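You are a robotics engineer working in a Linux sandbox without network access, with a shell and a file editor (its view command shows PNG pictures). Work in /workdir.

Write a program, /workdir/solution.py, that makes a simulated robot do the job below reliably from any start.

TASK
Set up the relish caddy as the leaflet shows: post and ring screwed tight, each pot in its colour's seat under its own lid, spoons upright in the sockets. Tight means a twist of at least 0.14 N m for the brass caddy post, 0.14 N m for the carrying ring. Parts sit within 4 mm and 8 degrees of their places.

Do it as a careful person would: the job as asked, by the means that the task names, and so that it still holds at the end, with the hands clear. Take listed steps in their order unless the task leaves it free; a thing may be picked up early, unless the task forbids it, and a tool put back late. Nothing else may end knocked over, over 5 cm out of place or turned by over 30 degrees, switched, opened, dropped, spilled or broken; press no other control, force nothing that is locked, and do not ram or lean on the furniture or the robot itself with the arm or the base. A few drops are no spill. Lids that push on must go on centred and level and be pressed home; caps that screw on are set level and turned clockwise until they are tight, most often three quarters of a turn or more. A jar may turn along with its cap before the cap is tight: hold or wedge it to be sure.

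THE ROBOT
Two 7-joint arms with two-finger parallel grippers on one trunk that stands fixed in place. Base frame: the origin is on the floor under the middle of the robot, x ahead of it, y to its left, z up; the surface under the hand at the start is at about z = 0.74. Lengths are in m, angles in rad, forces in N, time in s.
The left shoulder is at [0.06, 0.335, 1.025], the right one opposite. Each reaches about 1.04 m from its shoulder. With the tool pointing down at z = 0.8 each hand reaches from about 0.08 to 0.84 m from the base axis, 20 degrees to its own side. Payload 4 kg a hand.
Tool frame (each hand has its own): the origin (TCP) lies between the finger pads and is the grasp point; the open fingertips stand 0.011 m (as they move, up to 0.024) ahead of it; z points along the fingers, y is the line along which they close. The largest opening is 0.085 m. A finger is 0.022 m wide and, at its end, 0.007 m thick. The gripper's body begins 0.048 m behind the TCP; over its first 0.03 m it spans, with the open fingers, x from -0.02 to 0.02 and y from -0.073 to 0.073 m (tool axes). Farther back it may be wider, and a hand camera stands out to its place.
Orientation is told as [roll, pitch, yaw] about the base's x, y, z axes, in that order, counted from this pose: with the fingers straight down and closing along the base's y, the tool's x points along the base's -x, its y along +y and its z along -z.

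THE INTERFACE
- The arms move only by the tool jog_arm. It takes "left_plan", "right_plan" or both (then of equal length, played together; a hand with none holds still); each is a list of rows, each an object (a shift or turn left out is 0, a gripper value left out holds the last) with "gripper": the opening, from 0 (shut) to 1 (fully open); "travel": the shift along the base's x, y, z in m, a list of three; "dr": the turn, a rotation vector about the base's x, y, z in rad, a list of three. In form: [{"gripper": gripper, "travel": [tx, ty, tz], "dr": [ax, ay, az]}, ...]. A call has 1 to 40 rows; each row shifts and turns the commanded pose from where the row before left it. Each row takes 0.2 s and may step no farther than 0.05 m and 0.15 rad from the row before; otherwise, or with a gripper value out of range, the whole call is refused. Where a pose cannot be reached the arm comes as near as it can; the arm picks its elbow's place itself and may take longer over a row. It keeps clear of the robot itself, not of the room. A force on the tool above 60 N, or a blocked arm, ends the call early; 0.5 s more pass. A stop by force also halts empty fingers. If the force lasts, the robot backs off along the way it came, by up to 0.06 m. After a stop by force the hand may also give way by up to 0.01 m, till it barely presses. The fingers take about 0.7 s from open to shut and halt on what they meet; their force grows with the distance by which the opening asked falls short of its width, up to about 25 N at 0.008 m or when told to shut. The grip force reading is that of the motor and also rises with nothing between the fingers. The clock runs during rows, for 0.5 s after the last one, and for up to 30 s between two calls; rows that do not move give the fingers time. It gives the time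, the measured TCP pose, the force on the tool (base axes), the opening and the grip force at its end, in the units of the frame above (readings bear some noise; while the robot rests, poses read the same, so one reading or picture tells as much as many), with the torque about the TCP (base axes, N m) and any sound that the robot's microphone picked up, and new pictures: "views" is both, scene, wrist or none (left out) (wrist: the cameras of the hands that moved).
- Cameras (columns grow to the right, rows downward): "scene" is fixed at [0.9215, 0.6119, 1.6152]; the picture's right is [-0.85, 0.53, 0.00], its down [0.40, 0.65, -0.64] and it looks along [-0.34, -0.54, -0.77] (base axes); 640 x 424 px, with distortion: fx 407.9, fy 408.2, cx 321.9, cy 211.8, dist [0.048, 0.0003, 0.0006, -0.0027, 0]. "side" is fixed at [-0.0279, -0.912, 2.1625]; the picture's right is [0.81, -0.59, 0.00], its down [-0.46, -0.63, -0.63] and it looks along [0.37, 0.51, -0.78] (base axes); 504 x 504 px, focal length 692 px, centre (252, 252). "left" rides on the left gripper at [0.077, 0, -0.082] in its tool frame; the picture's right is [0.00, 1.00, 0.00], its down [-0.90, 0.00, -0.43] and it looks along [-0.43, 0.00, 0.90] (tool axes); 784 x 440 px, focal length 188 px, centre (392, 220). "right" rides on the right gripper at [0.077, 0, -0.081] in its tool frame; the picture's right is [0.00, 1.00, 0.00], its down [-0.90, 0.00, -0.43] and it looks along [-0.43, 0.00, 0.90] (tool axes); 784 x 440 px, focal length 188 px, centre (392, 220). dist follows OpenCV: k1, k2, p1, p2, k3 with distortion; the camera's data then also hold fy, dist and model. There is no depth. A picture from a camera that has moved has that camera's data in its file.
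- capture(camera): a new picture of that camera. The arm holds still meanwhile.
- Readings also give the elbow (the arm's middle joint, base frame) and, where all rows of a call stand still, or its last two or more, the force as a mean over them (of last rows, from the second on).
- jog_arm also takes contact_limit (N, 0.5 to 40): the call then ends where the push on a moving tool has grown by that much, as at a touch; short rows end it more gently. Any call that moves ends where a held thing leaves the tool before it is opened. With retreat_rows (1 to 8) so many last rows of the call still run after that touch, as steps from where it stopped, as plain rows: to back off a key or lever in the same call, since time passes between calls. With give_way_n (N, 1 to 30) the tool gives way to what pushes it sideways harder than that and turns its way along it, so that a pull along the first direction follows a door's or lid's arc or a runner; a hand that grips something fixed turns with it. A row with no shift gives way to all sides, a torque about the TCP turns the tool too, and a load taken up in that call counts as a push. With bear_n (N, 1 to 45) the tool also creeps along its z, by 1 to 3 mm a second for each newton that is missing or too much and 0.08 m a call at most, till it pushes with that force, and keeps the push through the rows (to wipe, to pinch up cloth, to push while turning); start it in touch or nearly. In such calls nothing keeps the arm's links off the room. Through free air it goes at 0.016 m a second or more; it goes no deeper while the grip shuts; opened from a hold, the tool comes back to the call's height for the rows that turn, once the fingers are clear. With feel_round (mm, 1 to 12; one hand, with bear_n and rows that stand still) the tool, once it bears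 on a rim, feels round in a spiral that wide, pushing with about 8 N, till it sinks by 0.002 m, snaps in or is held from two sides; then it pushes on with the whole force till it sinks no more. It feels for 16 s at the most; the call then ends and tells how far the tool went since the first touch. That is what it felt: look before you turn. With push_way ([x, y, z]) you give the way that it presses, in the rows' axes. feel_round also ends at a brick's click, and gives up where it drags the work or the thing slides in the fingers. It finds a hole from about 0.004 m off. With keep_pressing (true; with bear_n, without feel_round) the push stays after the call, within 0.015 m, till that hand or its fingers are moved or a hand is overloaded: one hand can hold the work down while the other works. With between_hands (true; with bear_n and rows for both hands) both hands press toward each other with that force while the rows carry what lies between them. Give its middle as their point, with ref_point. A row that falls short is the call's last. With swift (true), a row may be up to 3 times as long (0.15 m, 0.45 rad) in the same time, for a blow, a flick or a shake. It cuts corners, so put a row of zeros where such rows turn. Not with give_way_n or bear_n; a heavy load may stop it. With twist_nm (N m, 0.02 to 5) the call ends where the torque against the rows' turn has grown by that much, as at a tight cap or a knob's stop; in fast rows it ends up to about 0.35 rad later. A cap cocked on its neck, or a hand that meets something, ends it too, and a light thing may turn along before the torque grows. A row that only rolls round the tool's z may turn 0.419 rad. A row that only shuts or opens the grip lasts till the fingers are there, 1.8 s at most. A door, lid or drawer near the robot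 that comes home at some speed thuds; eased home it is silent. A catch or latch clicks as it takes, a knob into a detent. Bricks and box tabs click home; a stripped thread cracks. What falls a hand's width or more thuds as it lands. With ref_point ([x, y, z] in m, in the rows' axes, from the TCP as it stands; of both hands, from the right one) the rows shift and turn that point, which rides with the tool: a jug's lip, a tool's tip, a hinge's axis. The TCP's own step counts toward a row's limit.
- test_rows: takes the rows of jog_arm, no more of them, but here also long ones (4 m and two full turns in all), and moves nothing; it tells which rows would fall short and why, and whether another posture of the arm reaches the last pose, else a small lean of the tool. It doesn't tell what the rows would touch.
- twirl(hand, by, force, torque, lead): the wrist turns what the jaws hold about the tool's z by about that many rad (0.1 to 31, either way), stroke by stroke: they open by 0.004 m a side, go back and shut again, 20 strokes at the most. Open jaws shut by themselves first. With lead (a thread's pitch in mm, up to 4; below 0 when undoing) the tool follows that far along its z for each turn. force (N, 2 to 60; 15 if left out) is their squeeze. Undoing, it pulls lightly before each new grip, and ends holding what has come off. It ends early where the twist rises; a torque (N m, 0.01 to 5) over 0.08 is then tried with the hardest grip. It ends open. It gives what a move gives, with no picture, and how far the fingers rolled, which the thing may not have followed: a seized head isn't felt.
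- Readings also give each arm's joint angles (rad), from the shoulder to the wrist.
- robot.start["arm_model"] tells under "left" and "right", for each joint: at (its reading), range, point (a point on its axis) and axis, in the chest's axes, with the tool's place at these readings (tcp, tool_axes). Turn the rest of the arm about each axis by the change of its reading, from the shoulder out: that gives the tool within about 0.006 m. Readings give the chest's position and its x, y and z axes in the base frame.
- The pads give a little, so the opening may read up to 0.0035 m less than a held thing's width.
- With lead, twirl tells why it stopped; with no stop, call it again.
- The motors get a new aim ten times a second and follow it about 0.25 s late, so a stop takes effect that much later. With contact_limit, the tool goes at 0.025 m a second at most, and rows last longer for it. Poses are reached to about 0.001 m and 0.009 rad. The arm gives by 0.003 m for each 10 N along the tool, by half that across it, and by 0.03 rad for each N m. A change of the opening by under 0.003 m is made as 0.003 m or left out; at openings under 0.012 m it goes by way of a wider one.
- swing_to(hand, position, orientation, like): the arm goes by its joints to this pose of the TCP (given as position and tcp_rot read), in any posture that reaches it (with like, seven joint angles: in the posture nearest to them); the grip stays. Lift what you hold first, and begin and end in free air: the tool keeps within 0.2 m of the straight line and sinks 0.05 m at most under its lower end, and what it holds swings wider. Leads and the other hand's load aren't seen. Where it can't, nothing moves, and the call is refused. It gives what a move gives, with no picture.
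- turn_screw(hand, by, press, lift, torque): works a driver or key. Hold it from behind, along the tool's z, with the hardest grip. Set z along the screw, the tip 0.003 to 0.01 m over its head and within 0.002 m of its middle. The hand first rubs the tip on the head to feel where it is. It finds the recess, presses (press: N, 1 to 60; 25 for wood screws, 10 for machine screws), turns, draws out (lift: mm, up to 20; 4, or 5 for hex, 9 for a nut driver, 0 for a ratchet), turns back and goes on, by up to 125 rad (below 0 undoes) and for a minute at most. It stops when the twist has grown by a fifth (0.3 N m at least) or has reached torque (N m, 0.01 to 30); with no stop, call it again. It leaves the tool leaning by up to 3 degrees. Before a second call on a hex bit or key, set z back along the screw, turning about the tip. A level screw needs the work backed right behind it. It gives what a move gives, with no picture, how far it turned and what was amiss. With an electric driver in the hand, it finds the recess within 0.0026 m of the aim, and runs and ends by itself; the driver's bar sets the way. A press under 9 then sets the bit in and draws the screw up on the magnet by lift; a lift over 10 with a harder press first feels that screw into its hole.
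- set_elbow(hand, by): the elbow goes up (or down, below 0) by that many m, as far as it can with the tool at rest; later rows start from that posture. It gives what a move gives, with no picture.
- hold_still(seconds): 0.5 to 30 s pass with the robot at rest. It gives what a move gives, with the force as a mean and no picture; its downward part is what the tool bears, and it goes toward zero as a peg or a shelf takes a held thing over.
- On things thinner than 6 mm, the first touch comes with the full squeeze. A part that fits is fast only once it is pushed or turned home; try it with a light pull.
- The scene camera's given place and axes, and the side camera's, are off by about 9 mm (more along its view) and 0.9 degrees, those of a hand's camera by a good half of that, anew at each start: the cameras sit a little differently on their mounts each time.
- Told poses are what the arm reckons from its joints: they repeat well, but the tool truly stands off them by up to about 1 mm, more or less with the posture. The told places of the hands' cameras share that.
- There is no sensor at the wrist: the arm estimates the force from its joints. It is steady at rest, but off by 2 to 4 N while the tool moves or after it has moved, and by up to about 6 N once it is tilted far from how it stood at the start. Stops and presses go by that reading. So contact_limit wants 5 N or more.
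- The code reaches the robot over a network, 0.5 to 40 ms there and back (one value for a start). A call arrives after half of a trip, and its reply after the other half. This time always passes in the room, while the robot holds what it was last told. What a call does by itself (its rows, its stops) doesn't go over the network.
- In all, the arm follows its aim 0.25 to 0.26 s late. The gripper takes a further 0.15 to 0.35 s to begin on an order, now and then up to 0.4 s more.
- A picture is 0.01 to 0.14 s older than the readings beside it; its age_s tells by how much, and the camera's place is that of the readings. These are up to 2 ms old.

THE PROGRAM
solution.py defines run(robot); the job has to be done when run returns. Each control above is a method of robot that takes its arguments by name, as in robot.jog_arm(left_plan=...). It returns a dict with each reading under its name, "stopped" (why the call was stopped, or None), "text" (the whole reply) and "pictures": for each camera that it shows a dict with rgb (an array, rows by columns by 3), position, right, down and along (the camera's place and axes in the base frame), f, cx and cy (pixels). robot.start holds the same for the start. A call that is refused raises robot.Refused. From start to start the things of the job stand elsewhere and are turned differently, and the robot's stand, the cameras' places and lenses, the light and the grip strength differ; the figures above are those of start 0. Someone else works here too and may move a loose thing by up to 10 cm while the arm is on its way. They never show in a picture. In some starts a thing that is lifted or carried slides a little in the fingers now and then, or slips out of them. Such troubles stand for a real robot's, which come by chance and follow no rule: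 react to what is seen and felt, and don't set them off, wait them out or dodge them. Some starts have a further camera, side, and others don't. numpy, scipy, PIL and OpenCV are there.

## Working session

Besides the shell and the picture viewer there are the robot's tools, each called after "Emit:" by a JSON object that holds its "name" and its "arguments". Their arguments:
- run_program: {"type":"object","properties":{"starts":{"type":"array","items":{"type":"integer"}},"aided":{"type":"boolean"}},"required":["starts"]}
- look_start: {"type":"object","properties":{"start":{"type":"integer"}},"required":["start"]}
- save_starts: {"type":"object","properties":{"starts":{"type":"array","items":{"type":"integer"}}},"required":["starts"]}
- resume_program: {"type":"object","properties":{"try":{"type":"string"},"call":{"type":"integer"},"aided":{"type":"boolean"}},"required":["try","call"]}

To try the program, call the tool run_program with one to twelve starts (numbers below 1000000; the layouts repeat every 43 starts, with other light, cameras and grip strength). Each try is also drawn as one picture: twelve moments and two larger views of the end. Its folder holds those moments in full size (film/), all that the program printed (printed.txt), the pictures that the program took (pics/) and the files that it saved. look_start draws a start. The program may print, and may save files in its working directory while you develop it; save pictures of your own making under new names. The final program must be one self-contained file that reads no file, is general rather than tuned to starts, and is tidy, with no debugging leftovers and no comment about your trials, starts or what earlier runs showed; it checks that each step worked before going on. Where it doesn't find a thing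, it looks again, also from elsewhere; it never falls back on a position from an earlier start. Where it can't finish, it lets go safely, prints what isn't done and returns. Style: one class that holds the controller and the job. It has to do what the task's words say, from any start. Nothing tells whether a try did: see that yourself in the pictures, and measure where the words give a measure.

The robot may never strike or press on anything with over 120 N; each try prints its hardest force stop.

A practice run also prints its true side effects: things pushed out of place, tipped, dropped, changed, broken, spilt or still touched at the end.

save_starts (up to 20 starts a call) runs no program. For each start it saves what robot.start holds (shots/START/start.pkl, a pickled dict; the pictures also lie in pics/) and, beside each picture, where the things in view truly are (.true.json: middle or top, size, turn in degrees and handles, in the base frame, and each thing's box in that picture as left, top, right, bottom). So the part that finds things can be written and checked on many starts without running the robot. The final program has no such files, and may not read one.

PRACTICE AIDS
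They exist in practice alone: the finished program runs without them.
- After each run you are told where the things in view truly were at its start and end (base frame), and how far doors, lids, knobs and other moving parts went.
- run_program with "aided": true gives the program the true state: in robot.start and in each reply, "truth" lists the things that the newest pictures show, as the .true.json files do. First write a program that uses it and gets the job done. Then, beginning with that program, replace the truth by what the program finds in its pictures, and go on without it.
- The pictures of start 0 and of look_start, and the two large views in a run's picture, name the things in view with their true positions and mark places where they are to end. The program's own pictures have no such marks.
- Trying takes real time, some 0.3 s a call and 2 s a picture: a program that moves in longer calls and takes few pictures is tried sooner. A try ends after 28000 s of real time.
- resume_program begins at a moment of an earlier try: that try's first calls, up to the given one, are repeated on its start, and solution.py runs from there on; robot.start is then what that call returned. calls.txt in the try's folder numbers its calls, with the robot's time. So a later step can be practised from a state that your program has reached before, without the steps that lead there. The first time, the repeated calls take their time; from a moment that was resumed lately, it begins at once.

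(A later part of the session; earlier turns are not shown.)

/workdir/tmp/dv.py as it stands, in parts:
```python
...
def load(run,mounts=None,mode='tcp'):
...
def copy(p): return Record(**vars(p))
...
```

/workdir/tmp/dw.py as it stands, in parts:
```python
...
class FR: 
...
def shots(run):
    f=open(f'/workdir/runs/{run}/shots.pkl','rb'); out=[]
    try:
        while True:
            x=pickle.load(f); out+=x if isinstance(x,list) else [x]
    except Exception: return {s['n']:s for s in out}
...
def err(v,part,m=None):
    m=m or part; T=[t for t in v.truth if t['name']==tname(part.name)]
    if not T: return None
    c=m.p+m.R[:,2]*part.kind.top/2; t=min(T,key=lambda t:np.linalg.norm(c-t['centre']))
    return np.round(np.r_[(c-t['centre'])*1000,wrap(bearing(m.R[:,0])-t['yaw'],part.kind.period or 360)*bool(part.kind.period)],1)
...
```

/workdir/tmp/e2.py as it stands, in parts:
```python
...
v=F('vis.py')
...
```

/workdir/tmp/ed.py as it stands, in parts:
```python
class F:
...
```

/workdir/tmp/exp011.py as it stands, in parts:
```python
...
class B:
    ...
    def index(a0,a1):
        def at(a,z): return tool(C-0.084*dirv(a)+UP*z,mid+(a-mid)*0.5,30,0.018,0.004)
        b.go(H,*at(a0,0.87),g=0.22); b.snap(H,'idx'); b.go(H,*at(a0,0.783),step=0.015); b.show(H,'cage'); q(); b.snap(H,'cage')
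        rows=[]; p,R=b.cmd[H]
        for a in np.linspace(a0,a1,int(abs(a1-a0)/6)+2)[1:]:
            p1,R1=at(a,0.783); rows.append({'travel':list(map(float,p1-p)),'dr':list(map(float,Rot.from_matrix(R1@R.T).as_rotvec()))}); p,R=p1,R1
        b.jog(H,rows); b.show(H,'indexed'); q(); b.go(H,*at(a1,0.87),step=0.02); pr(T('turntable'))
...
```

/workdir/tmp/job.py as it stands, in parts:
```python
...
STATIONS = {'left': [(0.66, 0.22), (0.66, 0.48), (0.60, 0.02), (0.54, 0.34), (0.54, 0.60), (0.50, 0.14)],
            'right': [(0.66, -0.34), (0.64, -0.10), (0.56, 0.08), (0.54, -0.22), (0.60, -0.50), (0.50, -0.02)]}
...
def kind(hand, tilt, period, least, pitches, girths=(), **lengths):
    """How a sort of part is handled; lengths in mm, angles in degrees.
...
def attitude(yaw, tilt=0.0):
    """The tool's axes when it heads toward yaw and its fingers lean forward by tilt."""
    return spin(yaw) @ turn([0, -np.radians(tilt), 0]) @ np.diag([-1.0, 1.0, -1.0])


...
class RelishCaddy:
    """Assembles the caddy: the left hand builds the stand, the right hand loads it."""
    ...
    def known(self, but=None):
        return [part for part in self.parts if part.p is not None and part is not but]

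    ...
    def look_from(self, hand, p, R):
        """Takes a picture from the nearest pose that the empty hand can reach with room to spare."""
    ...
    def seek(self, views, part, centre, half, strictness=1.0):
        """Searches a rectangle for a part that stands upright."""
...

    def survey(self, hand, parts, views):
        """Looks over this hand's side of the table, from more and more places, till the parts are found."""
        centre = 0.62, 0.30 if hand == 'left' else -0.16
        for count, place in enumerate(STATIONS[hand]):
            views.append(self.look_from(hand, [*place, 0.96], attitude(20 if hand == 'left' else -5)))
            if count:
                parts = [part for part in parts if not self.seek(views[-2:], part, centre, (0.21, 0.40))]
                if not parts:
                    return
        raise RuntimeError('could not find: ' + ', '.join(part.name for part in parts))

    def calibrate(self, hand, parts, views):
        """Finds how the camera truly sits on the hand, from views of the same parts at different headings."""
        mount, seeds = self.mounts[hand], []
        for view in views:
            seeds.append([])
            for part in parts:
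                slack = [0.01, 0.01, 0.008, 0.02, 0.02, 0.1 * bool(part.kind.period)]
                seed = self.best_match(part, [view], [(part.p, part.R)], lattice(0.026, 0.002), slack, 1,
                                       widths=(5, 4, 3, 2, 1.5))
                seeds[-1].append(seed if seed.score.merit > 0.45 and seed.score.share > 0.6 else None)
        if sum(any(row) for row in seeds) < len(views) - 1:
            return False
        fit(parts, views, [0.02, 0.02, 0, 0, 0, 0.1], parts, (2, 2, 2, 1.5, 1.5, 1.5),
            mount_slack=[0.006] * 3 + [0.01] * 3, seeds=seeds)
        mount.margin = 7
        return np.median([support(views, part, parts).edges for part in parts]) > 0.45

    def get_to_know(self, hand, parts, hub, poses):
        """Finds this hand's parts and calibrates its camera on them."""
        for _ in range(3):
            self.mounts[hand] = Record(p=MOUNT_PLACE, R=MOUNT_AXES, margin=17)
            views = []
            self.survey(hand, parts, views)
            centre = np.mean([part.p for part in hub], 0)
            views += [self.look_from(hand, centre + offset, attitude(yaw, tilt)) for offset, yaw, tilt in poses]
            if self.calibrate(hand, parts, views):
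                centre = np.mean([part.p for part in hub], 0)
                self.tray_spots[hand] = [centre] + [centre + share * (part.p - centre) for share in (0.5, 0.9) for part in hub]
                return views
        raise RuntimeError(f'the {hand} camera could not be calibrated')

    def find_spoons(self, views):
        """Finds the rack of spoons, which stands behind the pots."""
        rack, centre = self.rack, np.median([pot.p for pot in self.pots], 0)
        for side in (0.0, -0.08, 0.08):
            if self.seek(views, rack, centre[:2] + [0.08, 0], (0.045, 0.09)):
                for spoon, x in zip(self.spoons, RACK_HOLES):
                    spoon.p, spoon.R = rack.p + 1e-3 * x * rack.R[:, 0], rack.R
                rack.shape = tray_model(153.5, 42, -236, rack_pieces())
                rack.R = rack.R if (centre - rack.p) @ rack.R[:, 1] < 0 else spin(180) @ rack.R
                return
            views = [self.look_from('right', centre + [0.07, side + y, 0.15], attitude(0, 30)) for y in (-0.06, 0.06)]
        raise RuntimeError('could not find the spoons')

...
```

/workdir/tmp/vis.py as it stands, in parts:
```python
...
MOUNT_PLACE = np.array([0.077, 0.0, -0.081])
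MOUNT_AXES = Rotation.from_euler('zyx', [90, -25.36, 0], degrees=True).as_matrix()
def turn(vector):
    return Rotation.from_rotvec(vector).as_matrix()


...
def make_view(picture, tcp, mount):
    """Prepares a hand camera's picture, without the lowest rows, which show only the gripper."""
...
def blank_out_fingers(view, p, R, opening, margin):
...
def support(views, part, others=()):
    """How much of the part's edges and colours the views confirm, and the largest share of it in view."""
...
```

```bash
cd /workdir && sed -n 801,1112p tmp/job.py; cat tmp/t42.py; cat tmp/dw.py
```

```text
    def carrying_pose(self, hand, base, yaw):
        """The tool's pose at which the held part stands upright with its base at the given point."""
        load, R = self.load[hand], self.aim[hand][1]
        R = aligning(R @ load.R[:, 2], UP) @ R
        R = spin(yaw - yaw_of(hand, R)) @ R
        return base - R @ load.p, R

    def heading_for(self, part):
        """The tool's heading while the part is set in; a threaded part leaves the wrist room to turn clockwise."""
        if part.kind in (POT, LID):
            return self.facing(part.berth)
        return self.front() + 20 if part.kind is SPOON else 40 if part is self.turntable else 290

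    def line_up(self, view):
        """Shifts a view by the little that it differs from the one in which the turntable was measured."""
        view.mount = Record(**vars(view.mount))
        fit([self.turntable], [view], [0] * 6, self.known(), mount_slack=[0.002] * 3 + [0.003] * 3)
        return view

    def measure_place(self, part, own, across):
        """Measures what the part is to go on, and tells whether it was seen."""
        table = self.turntable
        if part is table:
            return self.still_there(self.foot, across)
        if not self.track([own], table) and not self.seek([own, across], table, table.p[:2], (0.12, 0.12)):
            return False
        self.line_up(across)
        if part.kind in (RING, LID):
            self.track([own, across], self.carrier(part), 0.002)
        return True

    def set_in(self, part):
        """Lines the held part up over its place and lowers it. Tells whether it went all the way in."""
        sort, hand = part.kind, part.kind.hand
        for nudge in NUDGES:
            yaw = self.heading_for(part)
            planned, R = self.carrying_pose(hand, self.place_of(part) + (sort.lead + 0.024) * UP, yaw)
            if not (self.travel(hand, planned, R) and self.holding(hand)):
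                return False
            across = self.look_across(OTHER[hand], self.place_of(part) + (0.024 + sort.top / 2) * UP)
            own = self.look(hand)
            if not (self.holding(hand) and self.measure_place(part, own, across)):
                return False
            slid = self.measure_load(hand, [own, across])
            mouth = self.place_of(part) + (sort.lead + 0.004) * UP + spin(yaw) @ [*nudge, 0] * 1e-3
            p, R = self.carrying_pose(hand, mouth, yaw)
            if np.linalg.norm((p - planned)[:2]) > 0.012 or slid > 0.009:
                self.rest(OTHER[hand])
                continue
            if self.move(hand, p, R, 0.005, contact_limit=7):
                for _ in range(3):
                    error = (mouth - part.p) * [1, 1, 0]
                    if np.linalg.norm(error) < 0.0004:
                        break
                    self.shift(hand, 0.6 * error)
                self.shift(hand, -(sort.lead + 0.008) * UP, step=0.003, contact_limit=7)
            if not self.holding(hand):
                return False
            if part.p[2] < TABLE + sort.seat + (0.016 if sort is SPOON else 0.0025):
                part.p, part.mounted = self.place_of(part), True
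                return True
            self.move(hand, at_height(self.aim[hand][0], planned[2]), step=0.01)
        return False

    def sits_right(self, part, views):
        """Tells whether the views show the part in its place. A spoon may lean, and mirrors the colours round it."""
        slack = [0.003, 0.003, 0.003, 0.04, 0.04, 0.2 * bool(part.kind.period)]
        leans = [np.zeros(3)] + [0.06 * way(heading) for heading in range(0, 360, 60) if part.kind is SPOON]
        poses = [(self.place_of(part), turn(lean) @ aligning(part.R[:, 2], UP) @ part.R) for lean in leans]
        match = self.best_match(part, views, poses, lattice(0.002, 0.001), slack, 3)
        self.report(part, match)
        if not match.score.merit:
            return False
        evidence = match.score.edges if part.kind is SPOON else match.score.merit
        return evidence > 0.75 * part.kind.least and self.in_place(part, match)

    def look_round(self, point):
        """Views of a point on the caddy from both sides and from above, lined up with each other."""
        views = []
        for hand in 'right', 'left':
            self.rest(OTHER[hand])
            views.append(self.look_across(hand, point + 0.04 * way(130 * SIDE[hand]) + 0.03 * UP))
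        views += self.look_over('left', point, 0.2)
        if not self.track(views[-2:], self.turntable):
            self.find_again(self.turntable)
        self.rest('left')
        return [self.line_up(view) for view in views]

    def confirm(self, part):
        """Checks with both cameras that a released part sits in its place."""
        hand = part.kind.hand
        own = self.look(hand)
        across = self.look_across(OTHER[hand], self.place_of(part) + (0.024 + part.kind.top / 2) * UP)
        self.rest(OTHER[hand])
        self.track([own], self.turntable)
        return self.sits_right(part, [own, self.line_up(across)]) or self.sits_right(part, self.look_round(middle(part)))

    def install(self, part):
        """Tries to bring a part to its place, and finds out where it is if it doesn't get there."""
        hand = part.kind.hand
        part.attempts += 1
        if part.attempts > 10 or part.tight:
            raise RuntimeError(f'the {part.name} does not go into its place')
        if not part.fallen or np.linalg.norm((middle(part) - self.foot.p)[:2]) > 0.16:
            self.make_way(part)
        if part.fallen or self.choose_grasp(part) is None:
            self.gather(part)
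        elif self.pick(part):
            self.lift(hand)
        if self.holding(hand) and self.set_in(part):
            if part.kind in (POST, RING):
                self.screw(part)
            self.release(hand, part)
            part.done = self.confirm(part)
        if not part.done:
            self.drop_everything()
            part.mounted = False
            self.find_again(part)
            part.done = part.mounted and part.tight == (part.kind in (POST, RING))

    def drop_everything(self):
        """Puts down what a hand still holds, with the other hand out of the way."""
        for hand in SHOULDER:
            if self.holding(hand):
                self.rest(OTHER[hand])
                self.put_down(hand, self.load[hand].part.kind is not SPOON)
            self.load[hand] = None

    # The stand

    def settle_foot(self):
        """Measures the foot from above, and draws it nearer if the ring could not be turned over it."""
        foot = self.foot
        foot.mounted = False
        for _ in range(5):
            tilt = 0 if within_reach('left', at_height(foot.p, 0.86), attitude(40)) else 15
            view = self.look_from('left', at_height(foot.p, 0.86), attitude(40, tilt))
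            if not self.track([view], foot):
                self.find_again(foot)
                continue
            goal = foot.p.copy()
            while not within_reach('left', at_height(goal, 0.955), attitude(40)) and goal[0] > 0.5:
                goal[0] -= 0.002
            if goal[0] == foot.p[0]:
                foot.mounted = foot.done = True
                return
            if self.pick(foot):
                self.shift('left', 0.004 * UP)
                self.shift('left', (goal - foot.p) * [1, 1, 0] - [0.004, 0, 0], step=0.005)
                self.shift('left', -0.007 * UP, step=0.002, contact_limit=12)
                foot.p = at_height(foot.p, TABLE)
                self.release('left', foot)
        raise RuntimeError('the foot could not be set within reach')

    def tight(self):
        """Tries the thread with the twist asked for. The fingers end open."""
        reply = self.robot.twirl(hand='left', by=0.8, force=40, torque=TWIST, lead=1e3 * PITCH)
        self.note('left', reply, True)
        return 'rose to the torque' in reply['text']

    def screw(self, part):
        """Turns the held part down its thread, stroke by stroke, till it is tight."""
        sort, hand, turned = part.kind, 'left', 0.0
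        self.rest('right')
        axis = self.aim[hand][0] + self.aim[hand][1] @ self.load[hand].p
        self.load[hand] = None
        while turned < 360 * (THREAD_TURNS + 3):
            (p, R), yaw = self.aim[hand], yaw_of(hand, self.aim[hand][1])
            stroke = yaw - 50
            if turned < 360 * THREAD_TURNS - 5:
                stroke = min(stroke, 360 * THREAD_TURNS - turned)
            angles = np.linspace(0, stroke, int(stroke / 8.3) + 2)[1:]
            poses = [(axis + spin(-a) @ (p - axis) - UP * PITCH * a / 360, spin(-a) @ R) for a in angles]
            free = self.follow(hand, poses, twist_nm=0.4)
            turned += yaw - yaw_of(hand, self.aim[hand][1])
            axis[2] = TABLE + sort.seat - PITCH * min(turned / 360, THREAD_TURNS)
            part.tight = bool(turned > 360 * THREAD_TURNS - 5 or not free) and self.tight()
            yaw = yaw_of(hand, self.aim[hand][1])
            part.p, part.R = axis.copy(), spin(yaw)
            if part.tight:
                return
            self.grip(hand, 0.056 if sort is RING else 0.038)
            self.move(hand, *grasp_pose(part, 290 - (290 - yaw) % sort.period if sort.period else 290, 0))
            self.grip(hand, 0)
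            if abs(self.opening(hand) - sort.width) > 0.0035:
                break
        self.release(hand, part)
        raise RuntimeError(f'the {part.name} does not get tight')

    # The load

    def front(self):
        """The heading at which the right hand works best on the turntable."""
        return bearing(self.turntable.p - SHOULDER['right']) - 15

    def facing(self, berth):
        """The heading from a place on the turntable toward its middle."""
        return self.front() + wrap(bearing(-self.turntable.R @ berth) - self.front())

    def cage_pose(self, heading, z):
        """The right hand's pose with its fingertips on both sides of the socket that faces the heading."""
        R = attitude((heading + self.front()) / 2, 30)
        socket = at_height(self.turntable.p, z) - SOCKET_RADIUS * way(heading)
        return socket - R[:, 2] * (reach_of_tips(0.018) - 0.004), R

    def empty_sockets(self):
        berths = [SOCKET_RADIUS * way(90 * k) for k in range(4)]
        return [berth for berth in berths if not any(s.mounted and np.allclose(s.berth, berth) for s in self.spoons)]

    def watch_turntable(self):
        """Measures the turntable from the front."""
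        place = at_height(self.turntable.p, 0.885) - 0.075 * way(self.front())
        if not self.track([self.look_from('right', place, attitude(self.front(), 20))], self.turntable):
            self.find_again(self.turntable)

    def present(self, berth, heading, tolerance):
        """Turns the turntable, by an empty socket between the fingers, till a place on it faces the heading."""
        hand, low = 'right', TABLE + 0.043
        for _ in range(6):
            needed = wrap(heading - self.facing(berth))
            if abs(needed) < tolerance:
                return
            front = self.front()
            start = min((self.facing(socket) for socket in self.empty_sockets()),
                        key=lambda a: abs(a + np.clip(needed, -100, 100) / 2 - front))
            end = np.clip(start + needed, front - 55, front + 55)
            if not self.travel(hand, *self.cage_pose(start, low + 0.045), 0.026):
                continue
            if self.move(hand, *self.cage_pose(start, low), 0.005, contact_limit=8):
                self.grip(hand, 0.018)
                arc = np.linspace(start, end, int(abs(end - start) / 6) + 2)[1:]
                self.follow(hand, [self.cage_pose(a, low) for a in arc])
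                self.grip(hand, 0.026)
                moved = Record(p=self.turntable.p, R=spin(end - start) @ self.turntable.R, score=Record(merit=1.0))
                self.adopt(self.turntable, moved)
            self.shift(hand, -0.06 * self.aim[hand][1][:, 2], step=0.015)
            self.watch_turntable()
        raise RuntimeError('the turntable does not turn as it should')

    # The job

    def make_way(self, part):
        """Gets the place of a part ready for it."""
        self.rest(OTHER[part.kind.hand])
        if part is self.turntable:
            self.settle_foot()
        elif part.kind in (POT, LID):
            self.present(part.berth, self.front(), 12)
        elif part.kind is SPOON:
            heading = self.front() + 45
            part.berth = min(self.empty_sockets(), key=lambda berth: (heading + 20 - self.facing(berth)) % 360)
            self.present(part.berth, heading, 10)

    def prepare(self):
        """Finds all the parts and calibrates both hand cameras."""
        for hand in SHOULDER:
            if self.now[f'{hand}_joint angles'][6] < 0:
                self.take_up_posture(hand)
        self.rest('left')
        views = self.get_to_know('right', self.pots + self.lids, self.pots + self.lids, [
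            ([0, 0, 0.145], -170, 0), ([0, 0, 0.145], -85, 0), ([0, 0, 0.145], 0, 0),
            ([0.03, 0, 0.12], 25, 30), ([0.11, -0.06, 0.15], 0, 30), ([0.11, 0.06, 0.15], 0, 30)])
        self.find_spoons(views[-2:])
        self.rest('right')
        self.get_to_know('left', self.parts[:4], [self.turntable], [
            ([0, 0, 0.135], 280, 0), ([0, 0, 0.135], 195, 0), ([0, 0, 0.135], 110, 0), ([0.03, -0.08, 0.145], 25, 0)])
        self.locate_left_tray()

    def assemble(self):
        """Installs what is not yet in place, in the leaflet's order: the nearest first, but fallen spoons last."""
        for group in [self.turntable], [self.post], [self.ring], self.pots, self.lids, self.spoons:
            while not all(part.done for part in group):
                waiting = [part for part in group if not part.done]
                self.install(min(waiting, key=lambda part: (part.kind is SPOON and part.fallen,
                                                            np.linalg.norm(part.p - self.foot.p))))

    def inspect(self):
        """Tells whether the whole load still sits in its place; a lid that does so vouches for its pot."""
        views = self.look_round(at_height(self.turntable.p, 0.84))
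        for part in self.spoons + self.lids + self.pots:
            if part.kind is POT and self.lids[self.pots.index(part)].done:
                continue
            if not (self.sits_right(part, views) or self.sits_right(part, self.look_round(middle(part)))):
                part.mounted = False
                self.find_again(part)
                part.done = part.mounted
        return all(part.done for part in self.parts)

    def let_go(self):
        """Puts down what is held and draws both hands back."""
        for step in self.drop_everything, lambda: self.rest('right'), lambda: self.rest('left'):
            try:
                step()
            except (RuntimeError, self.robot.Refused) as trouble:
                print('Trouble while letting go:', trouble)

    def run(self):
        try:
            self.prepare()
            for _ in range(3):
                self.assemble()
                if self.inspect():
                    break
        except (RuntimeError, self.robot.Refused) as trouble:
            print('Stopped:', trouble)
        self.let_go()
        undone = [part.name for part in self.parts if not part.done]
        print('Not done: ' + ', '.join(undone) if undone else 'The caddy is set up.')


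def run(robot):
    RelishCaddy(robot).run()
from dw import *
S=shots('026_start54'); ks=[k for k in sorted(S) if S[k]['hand']=='left']; ims=[]
V=[scene(S[k]) for k in ks]; job=V[-1][0]
for i in range(1,len(V)):
    vs=[V[i-1][1],V[i][1]]; part=job.ring; c=np.array([0.592,0.266,0.744]); o=[]
    for w in (vs,vs[1:]):
        g=job.best_match(part,w,[(c,spin(a)) for a in range(0,180,30)],lattice(.02,.002),[0.01,0.01,0.005,0,0,.2],4)
        o.append('%.2f/%.2f/%.2f %s'%(g.score.edges,g.score.tint,g.score.share,np.round(1e3*(g.p-c))) if g.score.merit else '-')
    print(ks[i],o)
for _,v in V:
    x,y=np.int32(project(v,c+.025*UP)); im=np.pad(v.rgb,((50,50),(50,50),(0,0)))[max(y,0):y+100,max(x,0):x+100]
    ims.append(cv2.resize(im,(200,200),interpolation=cv2.INTER_CUBIC))
cv2.imwrite('a.png',np.hstack(ims)[...,::-1])
import sys,pickle; sys.path.insert(0,'/workdir/tmp')
from clean import *
from dv import draw,sheet
import time
import dv,clean
for k in('visible_edges','cells'): setattr(dv,k,getattr(clean,k))
class FR: 
    start={'left_position':[0,0,0],'right_position':[0,0,0],'left_tcp_rot':[0,0,0],'right_tcp_rot':[0,0,0]}
TRUE = {'foot': 'caddy foot', 'turntable': 'caddy turntable', 'post': 'brass caddy post', 'ring': 'carrying ring'}
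def tname(n): return TRUE.get(n) or ('relish spoon' if 'spoon' in n else n.replace(' pot', ' relish pot').replace(' lid', ' pot lid'))
def shots(run):
    f=open(f'/workdir/runs/{run}/shots.pkl','rb'); out=[]
    try:
        while True:
            x=pickle.load(f); out+=x if isinstance(x,list) else [x]
    except Exception: return {s['n']:s for s in out}
def scene(s):
    job=RelishCaddy(FR); pic=dict(s['pic']); pic['rgb']=cv2.imdecode(pic['rgb'],1)
    v=make_view(pic,s['tcp'],Record(**s['mount'])); blank_out_fingers(v,v.p,v.R,s['opening'],v.mount.margin); v.rgb=pic['rgb'][:356]; v.truth=s['truth']
    for p,(n,q,R,m) in zip(job.parts,s['parts']):
        p.p,p.R,p.mounted=q,R,m
        if p.kind is SPOON and q is not None and q[2]>0.75: p.shape=spoon_model()
    if job.rack.p is not None: job.rack.shape=tray_model(153.5, 42, -236, rack_pieces())
    for p,b in zip(job.parts,s.get('berths',())): p.berth=b
    for h,L in s.get('loads',{}).items():
        if L:
            job.load[h]=Record(part=byname(job,L[0]),p=L[1],R=L[2])
            if h!=s['hand']: blank_out_fingers(v,*s['poses'][h],3)
    if 'poses' in s: job.pose=lambda h:s['poses'][h][:2]; job.opening=lambda h:s['poses'][h][2]
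    return job,v
def err(v,part,m=None):
    m=m or part; T=[t for t in v.truth if t['name']==tname(part.name)]
    if not T: return None
    c=m.p+m.R[:,2]*part.kind.top/2; t=min(T,key=lambda t:np.linalg.norm(c-t['centre']))
    return np.round(np.r_[(c-t['centre'])*1000,wrap(bearing(m.R[:,0])-t['yaw'],part.kind.period or 360)*bool(part.kind.period)],1)
def byname(job,n): return [p for p in job.parts if p.name==n][0]
```

```bash
cd /workdir && cat tmp/devblock.py tmp/build.py tmp/ed.py; ls runs | wc -l; ls runs | tr '\n' ' '; df -h . | tail -1
```

```text
# ---- practice-only logging ----
import pickle, time, traceback, random
TRUE = {'foot': 'caddy foot', 'turntable': 'caddy turntable', 'post': 'brass caddy post', 'ring': 'carrying ring'}
def tname(n): return TRUE.get(n) or ('relish spoon' if 'spoon' in n else n.replace(' pot', ' relish pot').replace(' lid', ' pot lid'))
def r1(v): return '[' + ' '.join('%.1f' % x for x in v) + ']'
LOG = open('log.txt', 'w')
def log(*a): print(*a, file=LOG, flush=True)
class Spy:
    def __init__(s, robot): s.r = robot; s.start = robot.start; s.Refused = robot.Refused; s.n = 0; s.truth = robot.start.get('truth'); s.pic = None; s.live = None
    def __getattr__(s, k):
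        def call(**kw):
            s.n += 1
            out = getattr(s.r, k)(**kw)
            s.live = out.get('truth')
            if k == 'capture': s.truth = out.get('truth'); s.pic = out['pictures'][kw['camera']]
            elif k != 'test_rows':
                t = ' | '.join(l for l in out['text'].split('\n') if l and not l.startswith(('left_', 'right_', 'chest', 'time_s')) and 'joints allow' not in l and 'changed by as much' not in l)
                if t: log('   |', s.n, k, t[:260])
            return out
        return call
class Dev(RelishCaddy):
    shots = property(lambda s: s.__dict__.setdefault('_f', None) or s.__dict__.update(_f=open('shots.pkl', 'wb')) or s._f)
    def err(s, part):
        T = [t for t in s.robot.truth or [] if t['name'] == tname(part.name) and 'rack' not in part.name]
        if not T or part.p is None: return ''
        c = middle(part)
        t = min(T, key=lambda t: np.linalg.norm(c - t['centre']))
        e = ' err' + r1((c - t['centre']) * 1000)
        tl = np.degrees(np.arccos(np.clip(part.R[2, 2], -1, 1)))
        if t['tilt'] or tl > .5: e += ' tilt %.1f/true %s' % (tl, t['tilt'])
        if part.kind.period and part.kind is not SPOON: e += ' dyaw %.1f' % wrap(bearing(part.R[:, 0]) - t['yaw'], part.kind.period)
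        return e
    def say(s, *a): log('%d %.0fs' % (s.robot.n, s.now['time_s']), *a)
    def look(s, hand):
        v = super().look(hand); pic = dict(s.robot.pic); pic['rgb'] = cv2.imencode('.png', pic['rgb'])[1]
        pickle.dump(dict(n=s.robot.n, poses={h: (*s.pose(h), s.opening(h)) for h in SHOULDER}, loads={h: L and (L.part.name, L.p, L.R) for h, L in s.load.items()}, berths=[p.berth for p in s.parts], pic=pic, hand=hand, tcp=v.p, opening=s.opening(hand), mount=dict(vars(s.mounts[hand])), truth=s.robot.truth,
                            parts=[(p.name, p.p, p.R, p.mounted) for p in s.parts], state=s.state()), s.shots); s.shots.flush()
        return v
    def state(s): return pickle.dumps(([dict({k: v for k, v in vars(p).items() if k not in ('shape', 'kind')}, full=p.kind is SPOON and lowest(Record(shape=p.shape, p=np.zeros(3), R=np.eye(3))) < .01) for p in s.parts], {h: vars(m) for h, m in s.mounts.items()}, s.aim, s.tray_spots))
    def adopt(s, part, match, *a):
        old = part.p; ok = super().adopt(part, match, *a); sc = match.score
        if hasattr(sc, 'edges'):
            d = '' if old is None else ' d%.1f' % (1000 * np.linalg.norm(match.p - old))
            s.say('    ', traceback.extract_stack()[-2].name, part.name, 'ok' if ok else 'NOT', '%.2f/%.2f/%.2f' % (sc.edges, sc.tint, sc.share) + d + s.err(Record(name=part.name, kind=part.kind, p=match.p, R=match.R)))
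        elif not ok: s.say('     NOTHING', part.name)
        return ok
    def report(s, part, match):
        sc = match.score
        if not hasattr(sc, 'edges'): return s.say('     NOTHING', part.name)
        s.say('    ', traceback.extract_stack()[-2].name, part.name, '%.2f/%.2f/%.2f' % (sc.edges, sc.tint, sc.share), 'd' + r1(1000 * (middle(match, part.kind) - middle(part))), s.err(Record(name=part.name, kind=part.kind, p=match.p, R=match.R)))
    states = {}
    def install(s, part):
        s.states[s.robot.n] = s.state(); pickle.dump(s.states, open('states.pkl', 'wb'))
        if UNTIL and UNTIL in part.name: raise RuntimeError('until')
        try: super().install(part)
        except RuntimeError as e:
            if not DROP or part.kind.hand == 'left': raise
            part.mounted = False
            s.skipped = True; print('SKIP', e); s.say('  SKIP', e); s.drop_everything(); part.done = True
            if part.p is None: part.p = np.array([0.3, -0.6, 0.74])
            if part.kind is POT: lid = s.lids[COLOURS.index(part.name.split()[0])]; lid.done = True
    def classify(s, part):
        super().classify(part); s.say('  FOUND', part.name, r1(middle(part) * 1000), 'mounted' if part.mounted else 'fallen' if part.fallen else 'standing', 'cpu', round(time.process_time()))
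        s.states[s.robot.n] = s.state(); pickle.dump(s.states, open('states.pkl', 'wb'))
    def calibrate(s, hand, parts, views):
        ok = super().calibrate(hand, parts, views); m = s.mounts[hand]
        s.say('calibrate', hand, ok, r1((m.p - MOUNT_PLACE) * 1000), np.round(np.degrees(rotation_vector(m.R @ MOUNT_AXES.T)), 2), s.err(parts[1])); return ok
    def cost_of(s, hold, part):
        c = super().cost_of(hold, part); best = s.__dict__.get('best')
        if best is None or best[0] != s.robot.n or c < best[1]: s.best = s.robot.n, c, hold
        return c
    def close_on(s, hand, part, width):
        ok = super().close_on(hand, part, width)
        if part.fallen: h = s.best[2]; s.say('  HOLD cost %.0f skew %.0f stands %s grounded %s spot %.0f' % (s.best[1], h.skew, h.stands, h.grounded, 1e3 * np.linalg.norm(h.centre - part.p)))
        if part.fallen or not ok: s.say('  GRASP', part.name, hand, ok, s.opening(hand), 'yaw %.0f tilt %.0f z %.4f' % (yaw_of(hand, s.aim[hand][1]), -np.degrees(np.arcsin(s.aim[hand][1][2, 0])), s.aim[hand][0][2]))
        return ok
    dropped = set()
    def travel(s, hand, p, R, opening=None):
        L = s.load[hand]
        if L and L.part.name not in s.dropped and any(k in L.part.name for k in DROP) and all(not p.fallen for p in s.parts):
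            s.dropped.add(L.part.name); s.armed = True
        return super().travel(hand, p, R, opening)
    armed = False
    def follow(s, hand, poses, opening=None, **lim):
        if s.armed and len(poses) > 4:
            s.armed = False; rnd = random.Random(str(s.aim['left'][0]) + str(s.robot.n)); k = rnd.randint(rnd.choice([1, len(poses) // 2]), len(poses) - 1); k = min(k, 36); rows = []; p, R = s.aim[hand]
            for q, Q in poses[:k + 2]:
                rows.append({'travel': (q - p).tolist(), 'dr': rotation_vector(Q @ R.T).tolist()}); p, R = q, Q
            rows[max(0, k - 2)]['gripper'] = min(1, (s.opening(hand) + rnd.choice([.005, .02])) / .085)
            P = s.load[hand].part; s.note(hand, s.robot.jog_arm(**{hand + '_plan': rows}), True); s.say('  INJECT drop', P.name, r1(middle(P) * 1000), k, len(poses))
            super().follow(hand, [s.aim[hand]] * 6); super().follow(hand, [s.aim[hand]], 0); s.now = dict(s.now, stopped='left'); return False
        ok = super().follow(hand, poses, opening, **lim); L = s.load[hand]
        if s.now[hand + '_joint angles'][5] < 0.1 and len(poses) > 3: s.say('  q6', hand, s.now[hand + '_joint angles'], 'tilt %.0f' % -np.degrees(np.arcsin(s.aim[hand][1][2, 0])))
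        if L and s.robot.live and s.opening(hand) > .002:
            T = [t for t in s.robot.live if t['name'] == tname(L.part.name)]; p, R = s.pose(hand)
            if T:
                t = min(T, key=lambda t: np.linalg.norm(p - t['centre'])); q = (t['centre'] - p) @ R * 1000
                if not hasattr(L, 'q'): L.q = q
                if np.linalg.norm(q - L.q) > 2.5: s.say('  SLID', L.part.name, r1(q - L.q), 'tilt', t['tilt'], 'at', t['centre']); L.q = q
        fn = [f.name for f in traceback.extract_stack()]
        if 'contact_limit' in lim and ('gather' in fn or 'put_down' in fn): s.say('  touch', 'free' if ok else 'stop', r1((poses[-1][0] - s.pose(hand)[0]) * 1000), 'F', s.now[hand + '_wrist_force'])
        elif 'contact_limit' in lim and (L or not ok) and not (ok and L and L.part.p[2] > TABLE + L.part.kind.seat + .005): s.say('  lower', 'free' if ok else 'stop', L and L.part is not s.foot and r1((L.part.p - s.place_of(L.part)) * 1000), 'F', s.now[hand + '_wrist_force'], 'o', s.opening(hand))
        elif not ok and 'twist_nm' not in lim: s.say('  SHORT', hand, r1((poses[-1][0] - s.pose(hand)[0]) * 1000), s.now[hand + '_joint angles'], 'o', s.opening(hand))
        return ok
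    def take_up_posture(s, hand):
        s.say('  RESET', hand, s.now[hand + '_joint angles'], traceback.extract_stack()[-4].name); ok = super().take_up_posture(hand); s.say('  RESET done', ok, s.now[hand + '_joint angles']); return ok
    skipped = False
    def inspect(s): return True if s.skipped else super().inspect()
    def screw(s, part):
        if not QUICK: return super().screw(part)
        s.rest('right'); s.load['left'] = None; part.tight = True; globals()['THREAD_TURNS'] = 0; RING.seat = 0.149
def _trace(name):
    f = getattr(Dev, name)
    def g(s, *a, **k):
        s.say(name, *[x.name for x in a if hasattr(x, 'name')]); return f(s, *a, **k)
    setattr(Dev, name, g)
for _n in TRACED: _trace(_n)
def restore(job, state):
    parts, mounts, job.aim, job.tray_spots = pickle.loads(state)
    for p, d in zip(job.parts, parts):
        vars(p).update(d)
        if d['full']: p.shape = spoon_model()
        p.attempts = 0
    if job.rack.p is not None: job.rack.shape = tray_model(153.5, 42, -236, rack_pieces())
    job.mounts = {h: Record(**m) for h, m in mounts.items()}
def run(robot):
    t0 = time.time(); job = Dev(Spy(robot))
    try:
        if STATE:
            restore(job, __import__('base64').b64decode(STATE[1])); job.robot.n = STATE[0]; job.prepare = lambda: None
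            job.dropped = {p.name for p in job.parts if p.fallen}
        job.run()
    except Exception: traceback.print_exc(file=__import__('sys').stdout)
    print('real', round(time.time() - t0), 'cpu', round(time.process_time()), 'MB', __import__('resource').getrusage(0).ru_maxrss // 1000)
"""build.py [dev] [drop=pot,lid] [quick] [from=RUNDIR:CALL]"""
import sys
d='/workdir/tmp/'
s=open(d+'vis.py').read().rstrip()+'\n\n\n'+open(d+'job.py').read()
open(d+'clean.py','w').write(s)
A=dict((a.split('=')+[''])[:2] for a in sys.argv[1:])
if 'dev' in A:
    names=[n for n in 'pick set_in screw find_again present confirm settle_foot gather put_down inspect look_round'.split() if 'def %s('%n in s]
    state=None
    if 'from' in A:
        import pickle,base64
        run,call=A['from'].split(':')
        st=pickle.load(open('/workdir/runs/%s/states.pkl'%run,'rb')); n=max(k for k in st if k<=int(call)); print('resume at call',n)
        state=(n,base64.b64encode(st[n]).decode())
    s+='\nUNTIL=%r'%A.get('until')+'\nSTATE=%r\nTRACED=%r\nDROP=%r\nQUICK=%r'%(state,names,[k for k in A.get('drop','').split(',') if k],'quick' in A)+open(d+'devblock.py').read()
open('/workdir/solution.py','w').write(s)
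class F:
    def __init__(s,n): s.p='/workdir/tmp/'+n; s.s=open(s.p).read()
    def __call__(s,a,b):
        assert s.s.count(a)==1,(s.s.count(a),a); s.s=s.s.replace(a,b); open(s.p,'w').write(s.s)
82
004_start0 005_start0 006_start0 007_start0 008_start0 009_start0 010_start0 011_start0 012_start103 012_start118 012_start138 012_start175 012_start49 012_start58 013_start0 014_start1 014_start17 014_start32 014_start6 015_start15 015_start2 015_start20 015_start23 015_start27 015_start30 015_start35 015_start9 016_start2 016_start20 016_start27 016_start30 016_start35 016_start9 017_start2 017_start20 017_start27 017_start32 017_start9 018_start3 018_start4 018_start5 018_start7 019_start10 019_start11 019_start12 019_start13 019_start8 020_start14 020_start16 020_start18 020_start19 021_start14 022_start14 022_start21 022_start22 022_start24 022_start25 022_start26 023_start28 023_start29 023_start31 023_start33 023_start34 023_start36 024_start37 024_start38 024_start39 024_start40 024_start41 024_start42 025_start43 025_start44 025_start45 025_start46 025_start47 025_start48 026_start50 026_start51 026_start52 026_start53 026_start54 026_start55 /dev/vda        252G   11G   71G  14% /
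```

```bash
cd /workdir/tmp && cp job.py job_v26.py && cp vis.py vis_v26.py && cat > e50.py <<'EOF'
from ed import F
f=F('job.py')
s=f.s
a=s.index('    def survey(self, hand, parts, views):'); b=s.index('    def calibrate(self')
f(s[a:b],'''    def survey(self, hand, parts):
        """Looks over this hand's side of the table, from more and more places, while any of the parts is missing."""
        area, views = ((0.62, 0.30 if hand == 'left' else -0.16), (0.21, 0.40)), []
        for place in STATIONS[hand]:
            if all(part.p is not None for part in parts):
                break
            views.append(self.look_from(hand, [*place, 0.96], attitude(20 if hand == 'left' else -5)))
            for part in parts:
                if part.p is None and len(views) > 1 and not self.seek(views[-2:], part, *area):
                    self.seek(views[-1:], part, *area, 1.2)
        return views

''')
s=f.s
a=s.index('    def get_to_know(self'); b=s.index('    def find_spoons(self')
f(s[a:b],'''    def get_to_know(self, hand, parts, hub, poses):
        """Calibrates this hand's camera on the parts that it finds at once, then looks again for the others."""
        for _ in range(3):
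            self.mounts[hand] = Record(p=MOUNT_PLACE, R=MOUNT_AXES, margin=17)
            for part in parts:
                part.p = None
            views = self.survey(hand, parts)
            places = [part.p for part in hub if part.p is not None]
            if not places:
                continue
            views += [self.look_from(hand, np.median(places, 0) + offset, attitude(yaw, tilt))
                      for offset, yaw, tilt in poses]
            if not self.calibrate(hand, [part for part in parts if part.p is not None], views):
                continue
            self.survey(hand, parts)
            if all(part.p is not None for part in parts):
                centre = np.mean([part.p for part in hub], 0)
                self.tray_spots[hand] = [centre] + [centre + share * (part.p - centre)
                                                    for share in (0.5, 0.9) for part in hub]
                return views
        missing = [part.name for part in parts if part.p is None]
        raise RuntimeError('could not find: ' + ', '.join(missing) if missing else f'no calibration of the {hand} camera')

''')
f('''        if sum(any(row) for row in seeds) < len(views) - 1:
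            return False
''','''        if sum(any(row) for row in seeds) < 5:
            return False
''')
f('''        mount.margin = 7
        return np.median([support(views, part, parts).edges for part in parts]) > 0.45
''','''        mount.margin = 7
        scores = [support(views, part, parts) for part in parts]
        for part, score in zip(parts, scores):
            if score.merit < part.kind.least:
                part.p = None
        return np.median([score.edges for score in scores]) > 0.45
''')
f('''        """Finds how the camera truly sits on the hand, from views of the same parts at different headings."""
''','''        """Finds how the camera truly sits on the hand, from views of the same parts at different headings.

        Parts that the calibrated views don't confirm are forgotten.
        """
''')
EOF
python3 e50.py && cd .. && python3 tmp/build.py && cat > tmp/t43.py <<'EOF'
"""offline replay of get_to_know with extra mount error"""
from dw import *
import glob,os,clean
extra=float(sys.argv[1]); runs=sys.argv[2:]
P0,A0=clean.MOUNT_PLACE.copy(),clean.MOUNT_AXES.copy()
for run in runs:
    f=open(f'/workdir/runs/{run}/shots.pkl','rb'); S=[]
    try:
        while len(S)<26:
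            x=pickle.load(f); S+=x if isinstance(x,list) else [x]
    except Exception: pass
    rng=np.random.default_rng(int(run.split('start')[1]))
    for hand in 'right','left':
        pre=[s for s in S if s['hand']==hand and s['mount']['margin']==17 and (s['tcp'][2]>.955 or True)]
        st=[s for s in pre if abs(s['tcp'][2]-.96)<.004]; cal=[s for s in pre if s not in st] if False else [s for s in pre if not any(s is t for t in st)]
        job=RelishCaddy(FR); t0=time.process_time()
        mount=Record(p=P0+rng.normal(0,.003*extra,3),R=turn(rng.normal(0,np.radians(.3)*extra,3))@A0,margin=17)
        def mk(s):
            pic=dict(s['pic']); pic['rgb']=cv2.imdecode(pic['rgb'],1); v=make_view(pic,s['tcp'],mount); blank_out_fingers(v,v.p,v.R,s['opening'],mount.margin); v.truth=s['truth']; return v
        parts=job.pots+job.lids if hand=='right' else job.parts[:4]
        it=iter(st); V=[]
        def lf(*a): V.append(mk(next(it))); return V[-1]
        job.look_from=lf
        try: job.survey(hand,parts)
        except StopIteration: pass
        found=[p for p in parts if p.p is not None]; n=len(V)
        out='%s %-5s st %d/%d miss %s'%(run,hand,n,len(st),[p.name for p in parts if p.p is None])
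        V+=[mk(s) for s in cal[:6 if hand=='right' else 4]]
        if len(V)>n and found:
            ok=job.calibrate(hand,found,V)
            out+=' cal %s forgot %s'%(ok,[p.name for p in found if p.p is None])
            out+=' merits '+' '.join('%.2f'%support(V,p,job.known()).merit for p in parts if p.p is not None)
            it=iter(st)
            try: job.survey(hand,parts)
            except StopIteration: pass
            E=[err(V[0],p) for p in parts if p.p is not None]; E=[np.hypot(*e[:2]) for e in E if e is not None]
            out+=' still %s maxerr %.1f'%([p.name for p in parts if p.p is None],max(E))
        print(out,'cpu %.0f'%(time.process_time()-t0),flush=True)
EOF
cd tmp && (python3 t43.py 0 026_start54 026_start50 026_start51 026_start52 026_start53 026_start55 025_start43 025_start44 > o1.txt 2>&1 & python3 t43.py 1 026_start54 026_start50 026_start51 026_start52 026_start53 026_start55 025_start43 025_start44 > o2.txt 2>&1; wait; cat o1.txt o2.txt)
```

```text
026_start54 right st 2/2 miss [] cal True forgot [] merits 0.79 0.76 0.76 0.73 0.76 0.78 0.77 0.71 still [] maxerr 1.5 cpu 6
026_start54 left  st 3/6 miss [] cpu 11
026_start50 right st 2/2 miss [] cal True forgot [] merits 0.82 0.76 0.79 0.73 0.76 0.77 0.77 0.73 still [] maxerr 1.3 cpu 6
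026_start50 left  st 2/2 miss [] cal True forgot [] merits 0.65 0.75 0.57 0.64 still [] maxerr 0.6 cpu 10
026_start51 right st 2/2 miss [] cal True forgot [] merits 0.79 0.72 0.74 0.66 0.73 0.72 0.71 0.67 still [] maxerr 1.7 cpu 6
026_start51 left  st 2/2 miss [] cal True forgot [] merits 0.68 0.76 0.63 0.69 still [] maxerr 0.7 cpu 11
026_start52 right st 2/2 miss [] cal True forgot [] merits 0.80 0.75 0.76 0.68 0.73 0.71 0.73 0.68 still [] maxerr 1.2 cpu 6
026_start52 left  st 2/2 miss [] cal True forgot [] merits 0.73 0.74 0.56 0.62 still [] maxerr 0.9 cpu 9
026_start53 right st 2/3 miss [] cal True forgot [] merits 0.73 0.65 0.69 0.63 0.68 0.64 0.69 0.64 still [] maxerr 1.1 cpu 6
026_start53 left  st 2/2 miss [] cal True forgot [] merits 0.67 0.75 0.59 0.68 still [] maxerr 0.9 cpu 10
026_start55 right st 2/2 miss [] cal True forgot [] merits 0.82 0.76 0.80 0.72 0.73 0.76 0.75 0.77 still [] maxerr 1.1 cpu 6
026_start55 left  st 2/2 miss [] cal True forgot [] merits 0.69 0.76 0.60 0.70 still [] maxerr 0.7 cpu 10
025_start43 right st 2/2 miss [] cal True forgot [] merits 0.82 0.77 0.79 0.75 0.75 0.77 0.76 0.77 still [] maxerr 1.6 cpu 6
025_start43 left  st 2/2 miss [] cal True forgot [] merits 0.65 0.75 0.63 0.69 still [] maxerr 0.4 cpu 9
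025_start44 right st 2/2 miss [] cal True forgot [] merits 0.81 0.77 0.80 0.72 0.65 0.75 0.74 0.69 still [] maxerr 1.0 cpu 6
025_start44 left  st 2/2 miss [] cal True forgot [] merits 0.67 0.74 0.64 0.67 still [] maxerr 0.8 cpu 10
026_start54 right st 2/2 miss [] cal True forgot [] merits 0.79 0.76 0.76 0.73 0.76 0.78 0.77 0.71 still [] maxerr 1.5 cpu 6
026_start54 left  st 4/6 miss [] cpu 14
026_start50 right st 2/2 miss [] cal True forgot [] merits 0.81 0.76 0.79 0.73 0.76 0.76 0.77 0.71 still [] maxerr 1.3 cpu 6
026_start50 left  st 2/2 miss [] cal True forgot [] merits 0.65 0.74 0.57 0.64 still [] maxerr 0.6 cpu 10
026_start51 right st 2/2 miss [] cal True forgot [] merits 0.79 0.72 0.74 0.66 0.73 0.72 0.71 0.67 still [] maxerr 1.7 cpu 6
026_start51 left  st 2/2 miss [] cal True forgot [] merits 0.68 0.76 0.63 0.69 still [] maxerr 0.7 cpu 11
026_start52 right st 2/2 miss [] cal True forgot [] merits 0.80 0.75 0.76 0.68 0.73 0.71 0.73 0.68 still [] maxerr 1.2 cpu 6
026_start52 left  st 2/2 miss [] cal True forgot [] merits 0.74 0.74 0.56 0.62 still [] maxerr 0.9 cpu 10
026_start53 right st 2/3 miss [] cal True forgot [] merits 0.73 0.66 0.69 0.63 0.68 0.65 0.69 0.64 still [] maxerr 1.1 cpu 6
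026_start53 left  st 2/2 miss [] cal True forgot [] merits 0.67 0.75 0.58 0.68 still [] maxerr 0.9 cpu 10
026_start55 right st 2/2 miss [] cal True forgot [] merits 0.82 0.75 0.78 0.72 0.73 0.76 0.75 0.73 still [] maxerr 1.1 cpu 6
026_start55 left  st 2/2 miss [] cal True forgot [] merits 0.69 0.75 0.59 0.66 still [] maxerr 0.7 cpu 10
025_start43 right st 2/2 miss [] cal True forgot [] merits 0.82 0.77 0.78 0.75 0.75 0.77 0.76 0.77 still [] maxerr 1.6 cpu 6
025_start43 left  st 2/2 miss [] cal True forgot [] merits 0.65 0.75 0.64 0.70 still [] maxerr 0.4 cpu 9
025_start44 right st 2/2 miss [] cal True forgot [] merits 0.81 0.76 0.80 0.73 0.66 0.74 0.74 0.68 still [] maxerr 1.0 cpu 6
025_start44 left  st 2/2 miss [] cal True forgot [] merits 0.67 0.74 0.64 0.67 still [] maxerr 0.9 cpu 9
```

```bash
cd /workdir/tmp && (python3 t43.py 2 024_start37 024_start38 024_start39 024_start40 024_start41 024_start42 025_start45 025_start46 025_start47 025_start48 > o1.txt 2>&1 & python3 t43.py 1.3 023_start28 023_start29 023_start31 023_start33 023_start34 023_start36 022_start14 022_start21 022_start22 022_start24 > o2.txt 2>&1; wait; cat o1.txt o2.txt | cut -c1-170)
```

```text
024_start37 right st 2/2 miss [] cal True forgot [] merits 0.82 0.77 0.79 0.73 0.75 0.74 0.75 0.76 still [] maxerr 1.4 cpu 7
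024_start37 left  st 2/2 miss [] cal False forgot [] merits 0.29 0.20 0.25 0.23 still [] maxerr 28.4 cpu 9
024_start38 right st 2/2 miss [] cal True forgot [] merits 0.79 0.77 0.78 0.72 0.73 0.73 0.73 0.67 still [] maxerr 1.5 cpu 6
024_start38 left  st 2/4 miss [] cal True forgot [] merits 0.68 0.73 0.57 0.59 still [] maxerr 0.9 cpu 9
024_start39 right st 2/2 miss [] cal True forgot [] merits 0.82 0.78 0.81 0.74 0.78 0.78 0.79 0.77 still [] maxerr 0.1 cpu 6
024_start39 left  st 2/2 miss [] cal True forgot [] merits 0.67 0.75 0.63 0.69 still [] maxerr 0.5 cpu 10
024_start40 right st 2/2 miss [] cal True forgot [] merits 0.79 0.75 0.78 0.73 0.73 0.73 0.73 0.72 still [] maxerr 1.1 cpu 6
024_start40 left  st 2/2 miss [] cal True forgot [] merits 0.74 0.75 0.58 0.61 still [] maxerr 1.1 cpu 10
024_start41 right st 2/2 miss [] cal True forgot [] merits 0.80 0.76 0.80 0.72 0.76 0.77 0.76 0.75 still [] maxerr 1.3 cpu 6
024_start41 left  st 3/3 miss [] cal True forgot [] merits 0.68 0.77 0.62 0.69 still [] maxerr 1.1 cpu 11
024_start42 right st 2/2 miss [] cal True forgot [] merits 0.80 0.74 0.78 0.70 0.74 0.74 0.75 0.71 still [] maxerr 0.3 cpu 6
024_start42 left  st 2/2 miss [] cal True forgot [] merits 0.70 0.75 0.63 0.67 still [] maxerr 0.7 cpu 9
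025_start45 right st 2/2 miss [] cal True forgot [] merits 0.78 0.72 0.75 0.67 0.73 0.72 0.73 0.74 still [] maxerr 1.0 cpu 6
025_start45 left  st 2/2 miss [] cal True forgot [] merits 0.72 0.73 0.61 0.66 still [] maxerr 2.0 cpu 9
025_start46 right st 2/2 miss [] cal True forgot [] merits 0.81 0.74 0.80 0.69 0.75 0.74 0.75 0.74 still [] maxerr 1.2 cpu 5
025_start46 left  st 3/4 miss [] cal True forgot [] merits 0.69 0.72 0.60 0.65 still [] maxerr 1.9 cpu 11
025_start47 right st 2/2 miss [] cal True forgot [] merits 0.74 0.68 0.71 0.64 0.71 0.69 0.72 0.65 still [] maxerr 0.7 cpu 7
025_start47 left  st 2/2 miss [] cal True forgot [] merits 0.71 0.77 0.62 0.68 still [] maxerr 0.9 cpu 10
025_start48 right st 2/2 miss [] cal True forgot [] merits 0.81 0.76 0.78 0.73 0.75 0.73 0.78 0.75 still [] maxerr 0.4 cpu 5
025_start48 left  st 2/2 miss [] cal True forgot [] merits 0.72 0.77 0.63 0.67 still [] maxerr 0.8 cpu 9
023_start28 right st 2/2 miss [] cal True forgot [] merits 0.79 0.78 0.80 0.75 0.74 0.74 0.72 0.67 still [] maxerr 0.6 cpu 7
023_start28 left  st 2/2 miss [] cal True forgot [] merits 0.72 0.75 0.59 0.67 still [] maxerr 0.5 cpu 8
023_start29 right st 2/2 miss [] cal True forgot [] merits 0.79 0.73 0.75 0.70 0.74 0.75 0.74 0.69 still [] maxerr 1.1 cpu 6
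023_start29 left  st 2/2 miss [] cal True forgot [] merits 0.64 0.74 0.60 0.66 still [] maxerr 1.7 cpu 9
023_start31 right st 2/2 miss [] cal True forgot [] merits 0.82 0.77 0.81 0.75 0.77 0.77 0.77 0.79 still [] maxerr 0.7 cpu 5
023_start31 left  st 2/2 miss [] cal True forgot [] merits 0.74 0.76 0.62 0.67 still [] maxerr 0.9 cpu 10
023_start33 right st 2/2 miss [] cal True forgot [] merits 0.81 0.76 0.80 0.73 0.76 0.75 0.77 0.77 still [] maxerr 0.4 cpu 6
023_start33 left  st 2/2 miss [] cal True forgot [] merits 0.68 0.73 0.58 0.65 still [] maxerr 0.7 cpu 9
023_start34 right st 2/2 miss [] cal True forgot [] merits 0.79 0.72 0.75 0.67 0.73 0.75 0.74 0.72 still [] maxerr 0.7 cpu 6
023_start34 left  st 2/2 miss [] cal True forgot [] merits 0.66 0.75 0.63 0.69 still [] maxerr 1.1 cpu 10
023_start36 right st 2/2 miss [] cal True forgot [] merits 0.78 0.70 0.76 0.66 0.71 0.69 0.72 0.68 still [] maxerr 0.7 cpu 6
023_start36 left  st 2/3 miss [] cal True forgot [] merits 0.66 0.73 0.59 0.60 still [] maxerr 2.0 cpu 10
022_start14 right st 2/2 miss [] cal True forgot [] merits 0.79 0.73 0.77 0.68 0.71 0.74 0.72 0.68 still [] maxerr 0.4 cpu 7
022_start14 left  st 2/2 miss [] cal True forgot [] merits 0.67 0.69 0.58 0.61 still [] maxerr 2.0 cpu 10
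022_start21 right st 2/2 miss [] cal True forgot [] merits 0.79 0.75 0.77 0.73 0.74 0.73 0.77 0.74 still [] maxerr 0.8 cpu 5
022_start21 left  st 2/2 miss [] cal True forgot [] merits 0.70 0.75 0.61 0.65 still [] maxerr 0.8 cpu 10
022_start22 right st 2/2 miss [] cal True forgot [] merits 0.82 0.77 0.80 0.72 0.74 0.75 0.75 0.71 still [] maxerr 0.9 cpu 5
022_start22 left  st 2/4 miss [] cal True forgot [] merits 0.66 0.75 0.60 0.63 still [] maxerr 1.0 cpu 11
022_start24 right st 2/2 miss [] cal True forgot [] merits 0.80 0.77 0.78 0.71 0.73 0.75 0.74 0.67 still [] maxerr 0.7 cpu 5
022_start24 left  st 2/2 miss [] cal True forgot [] merits 0.66 0.75 0.62 0.67 still [] maxerr 1.1 cpu 11
```

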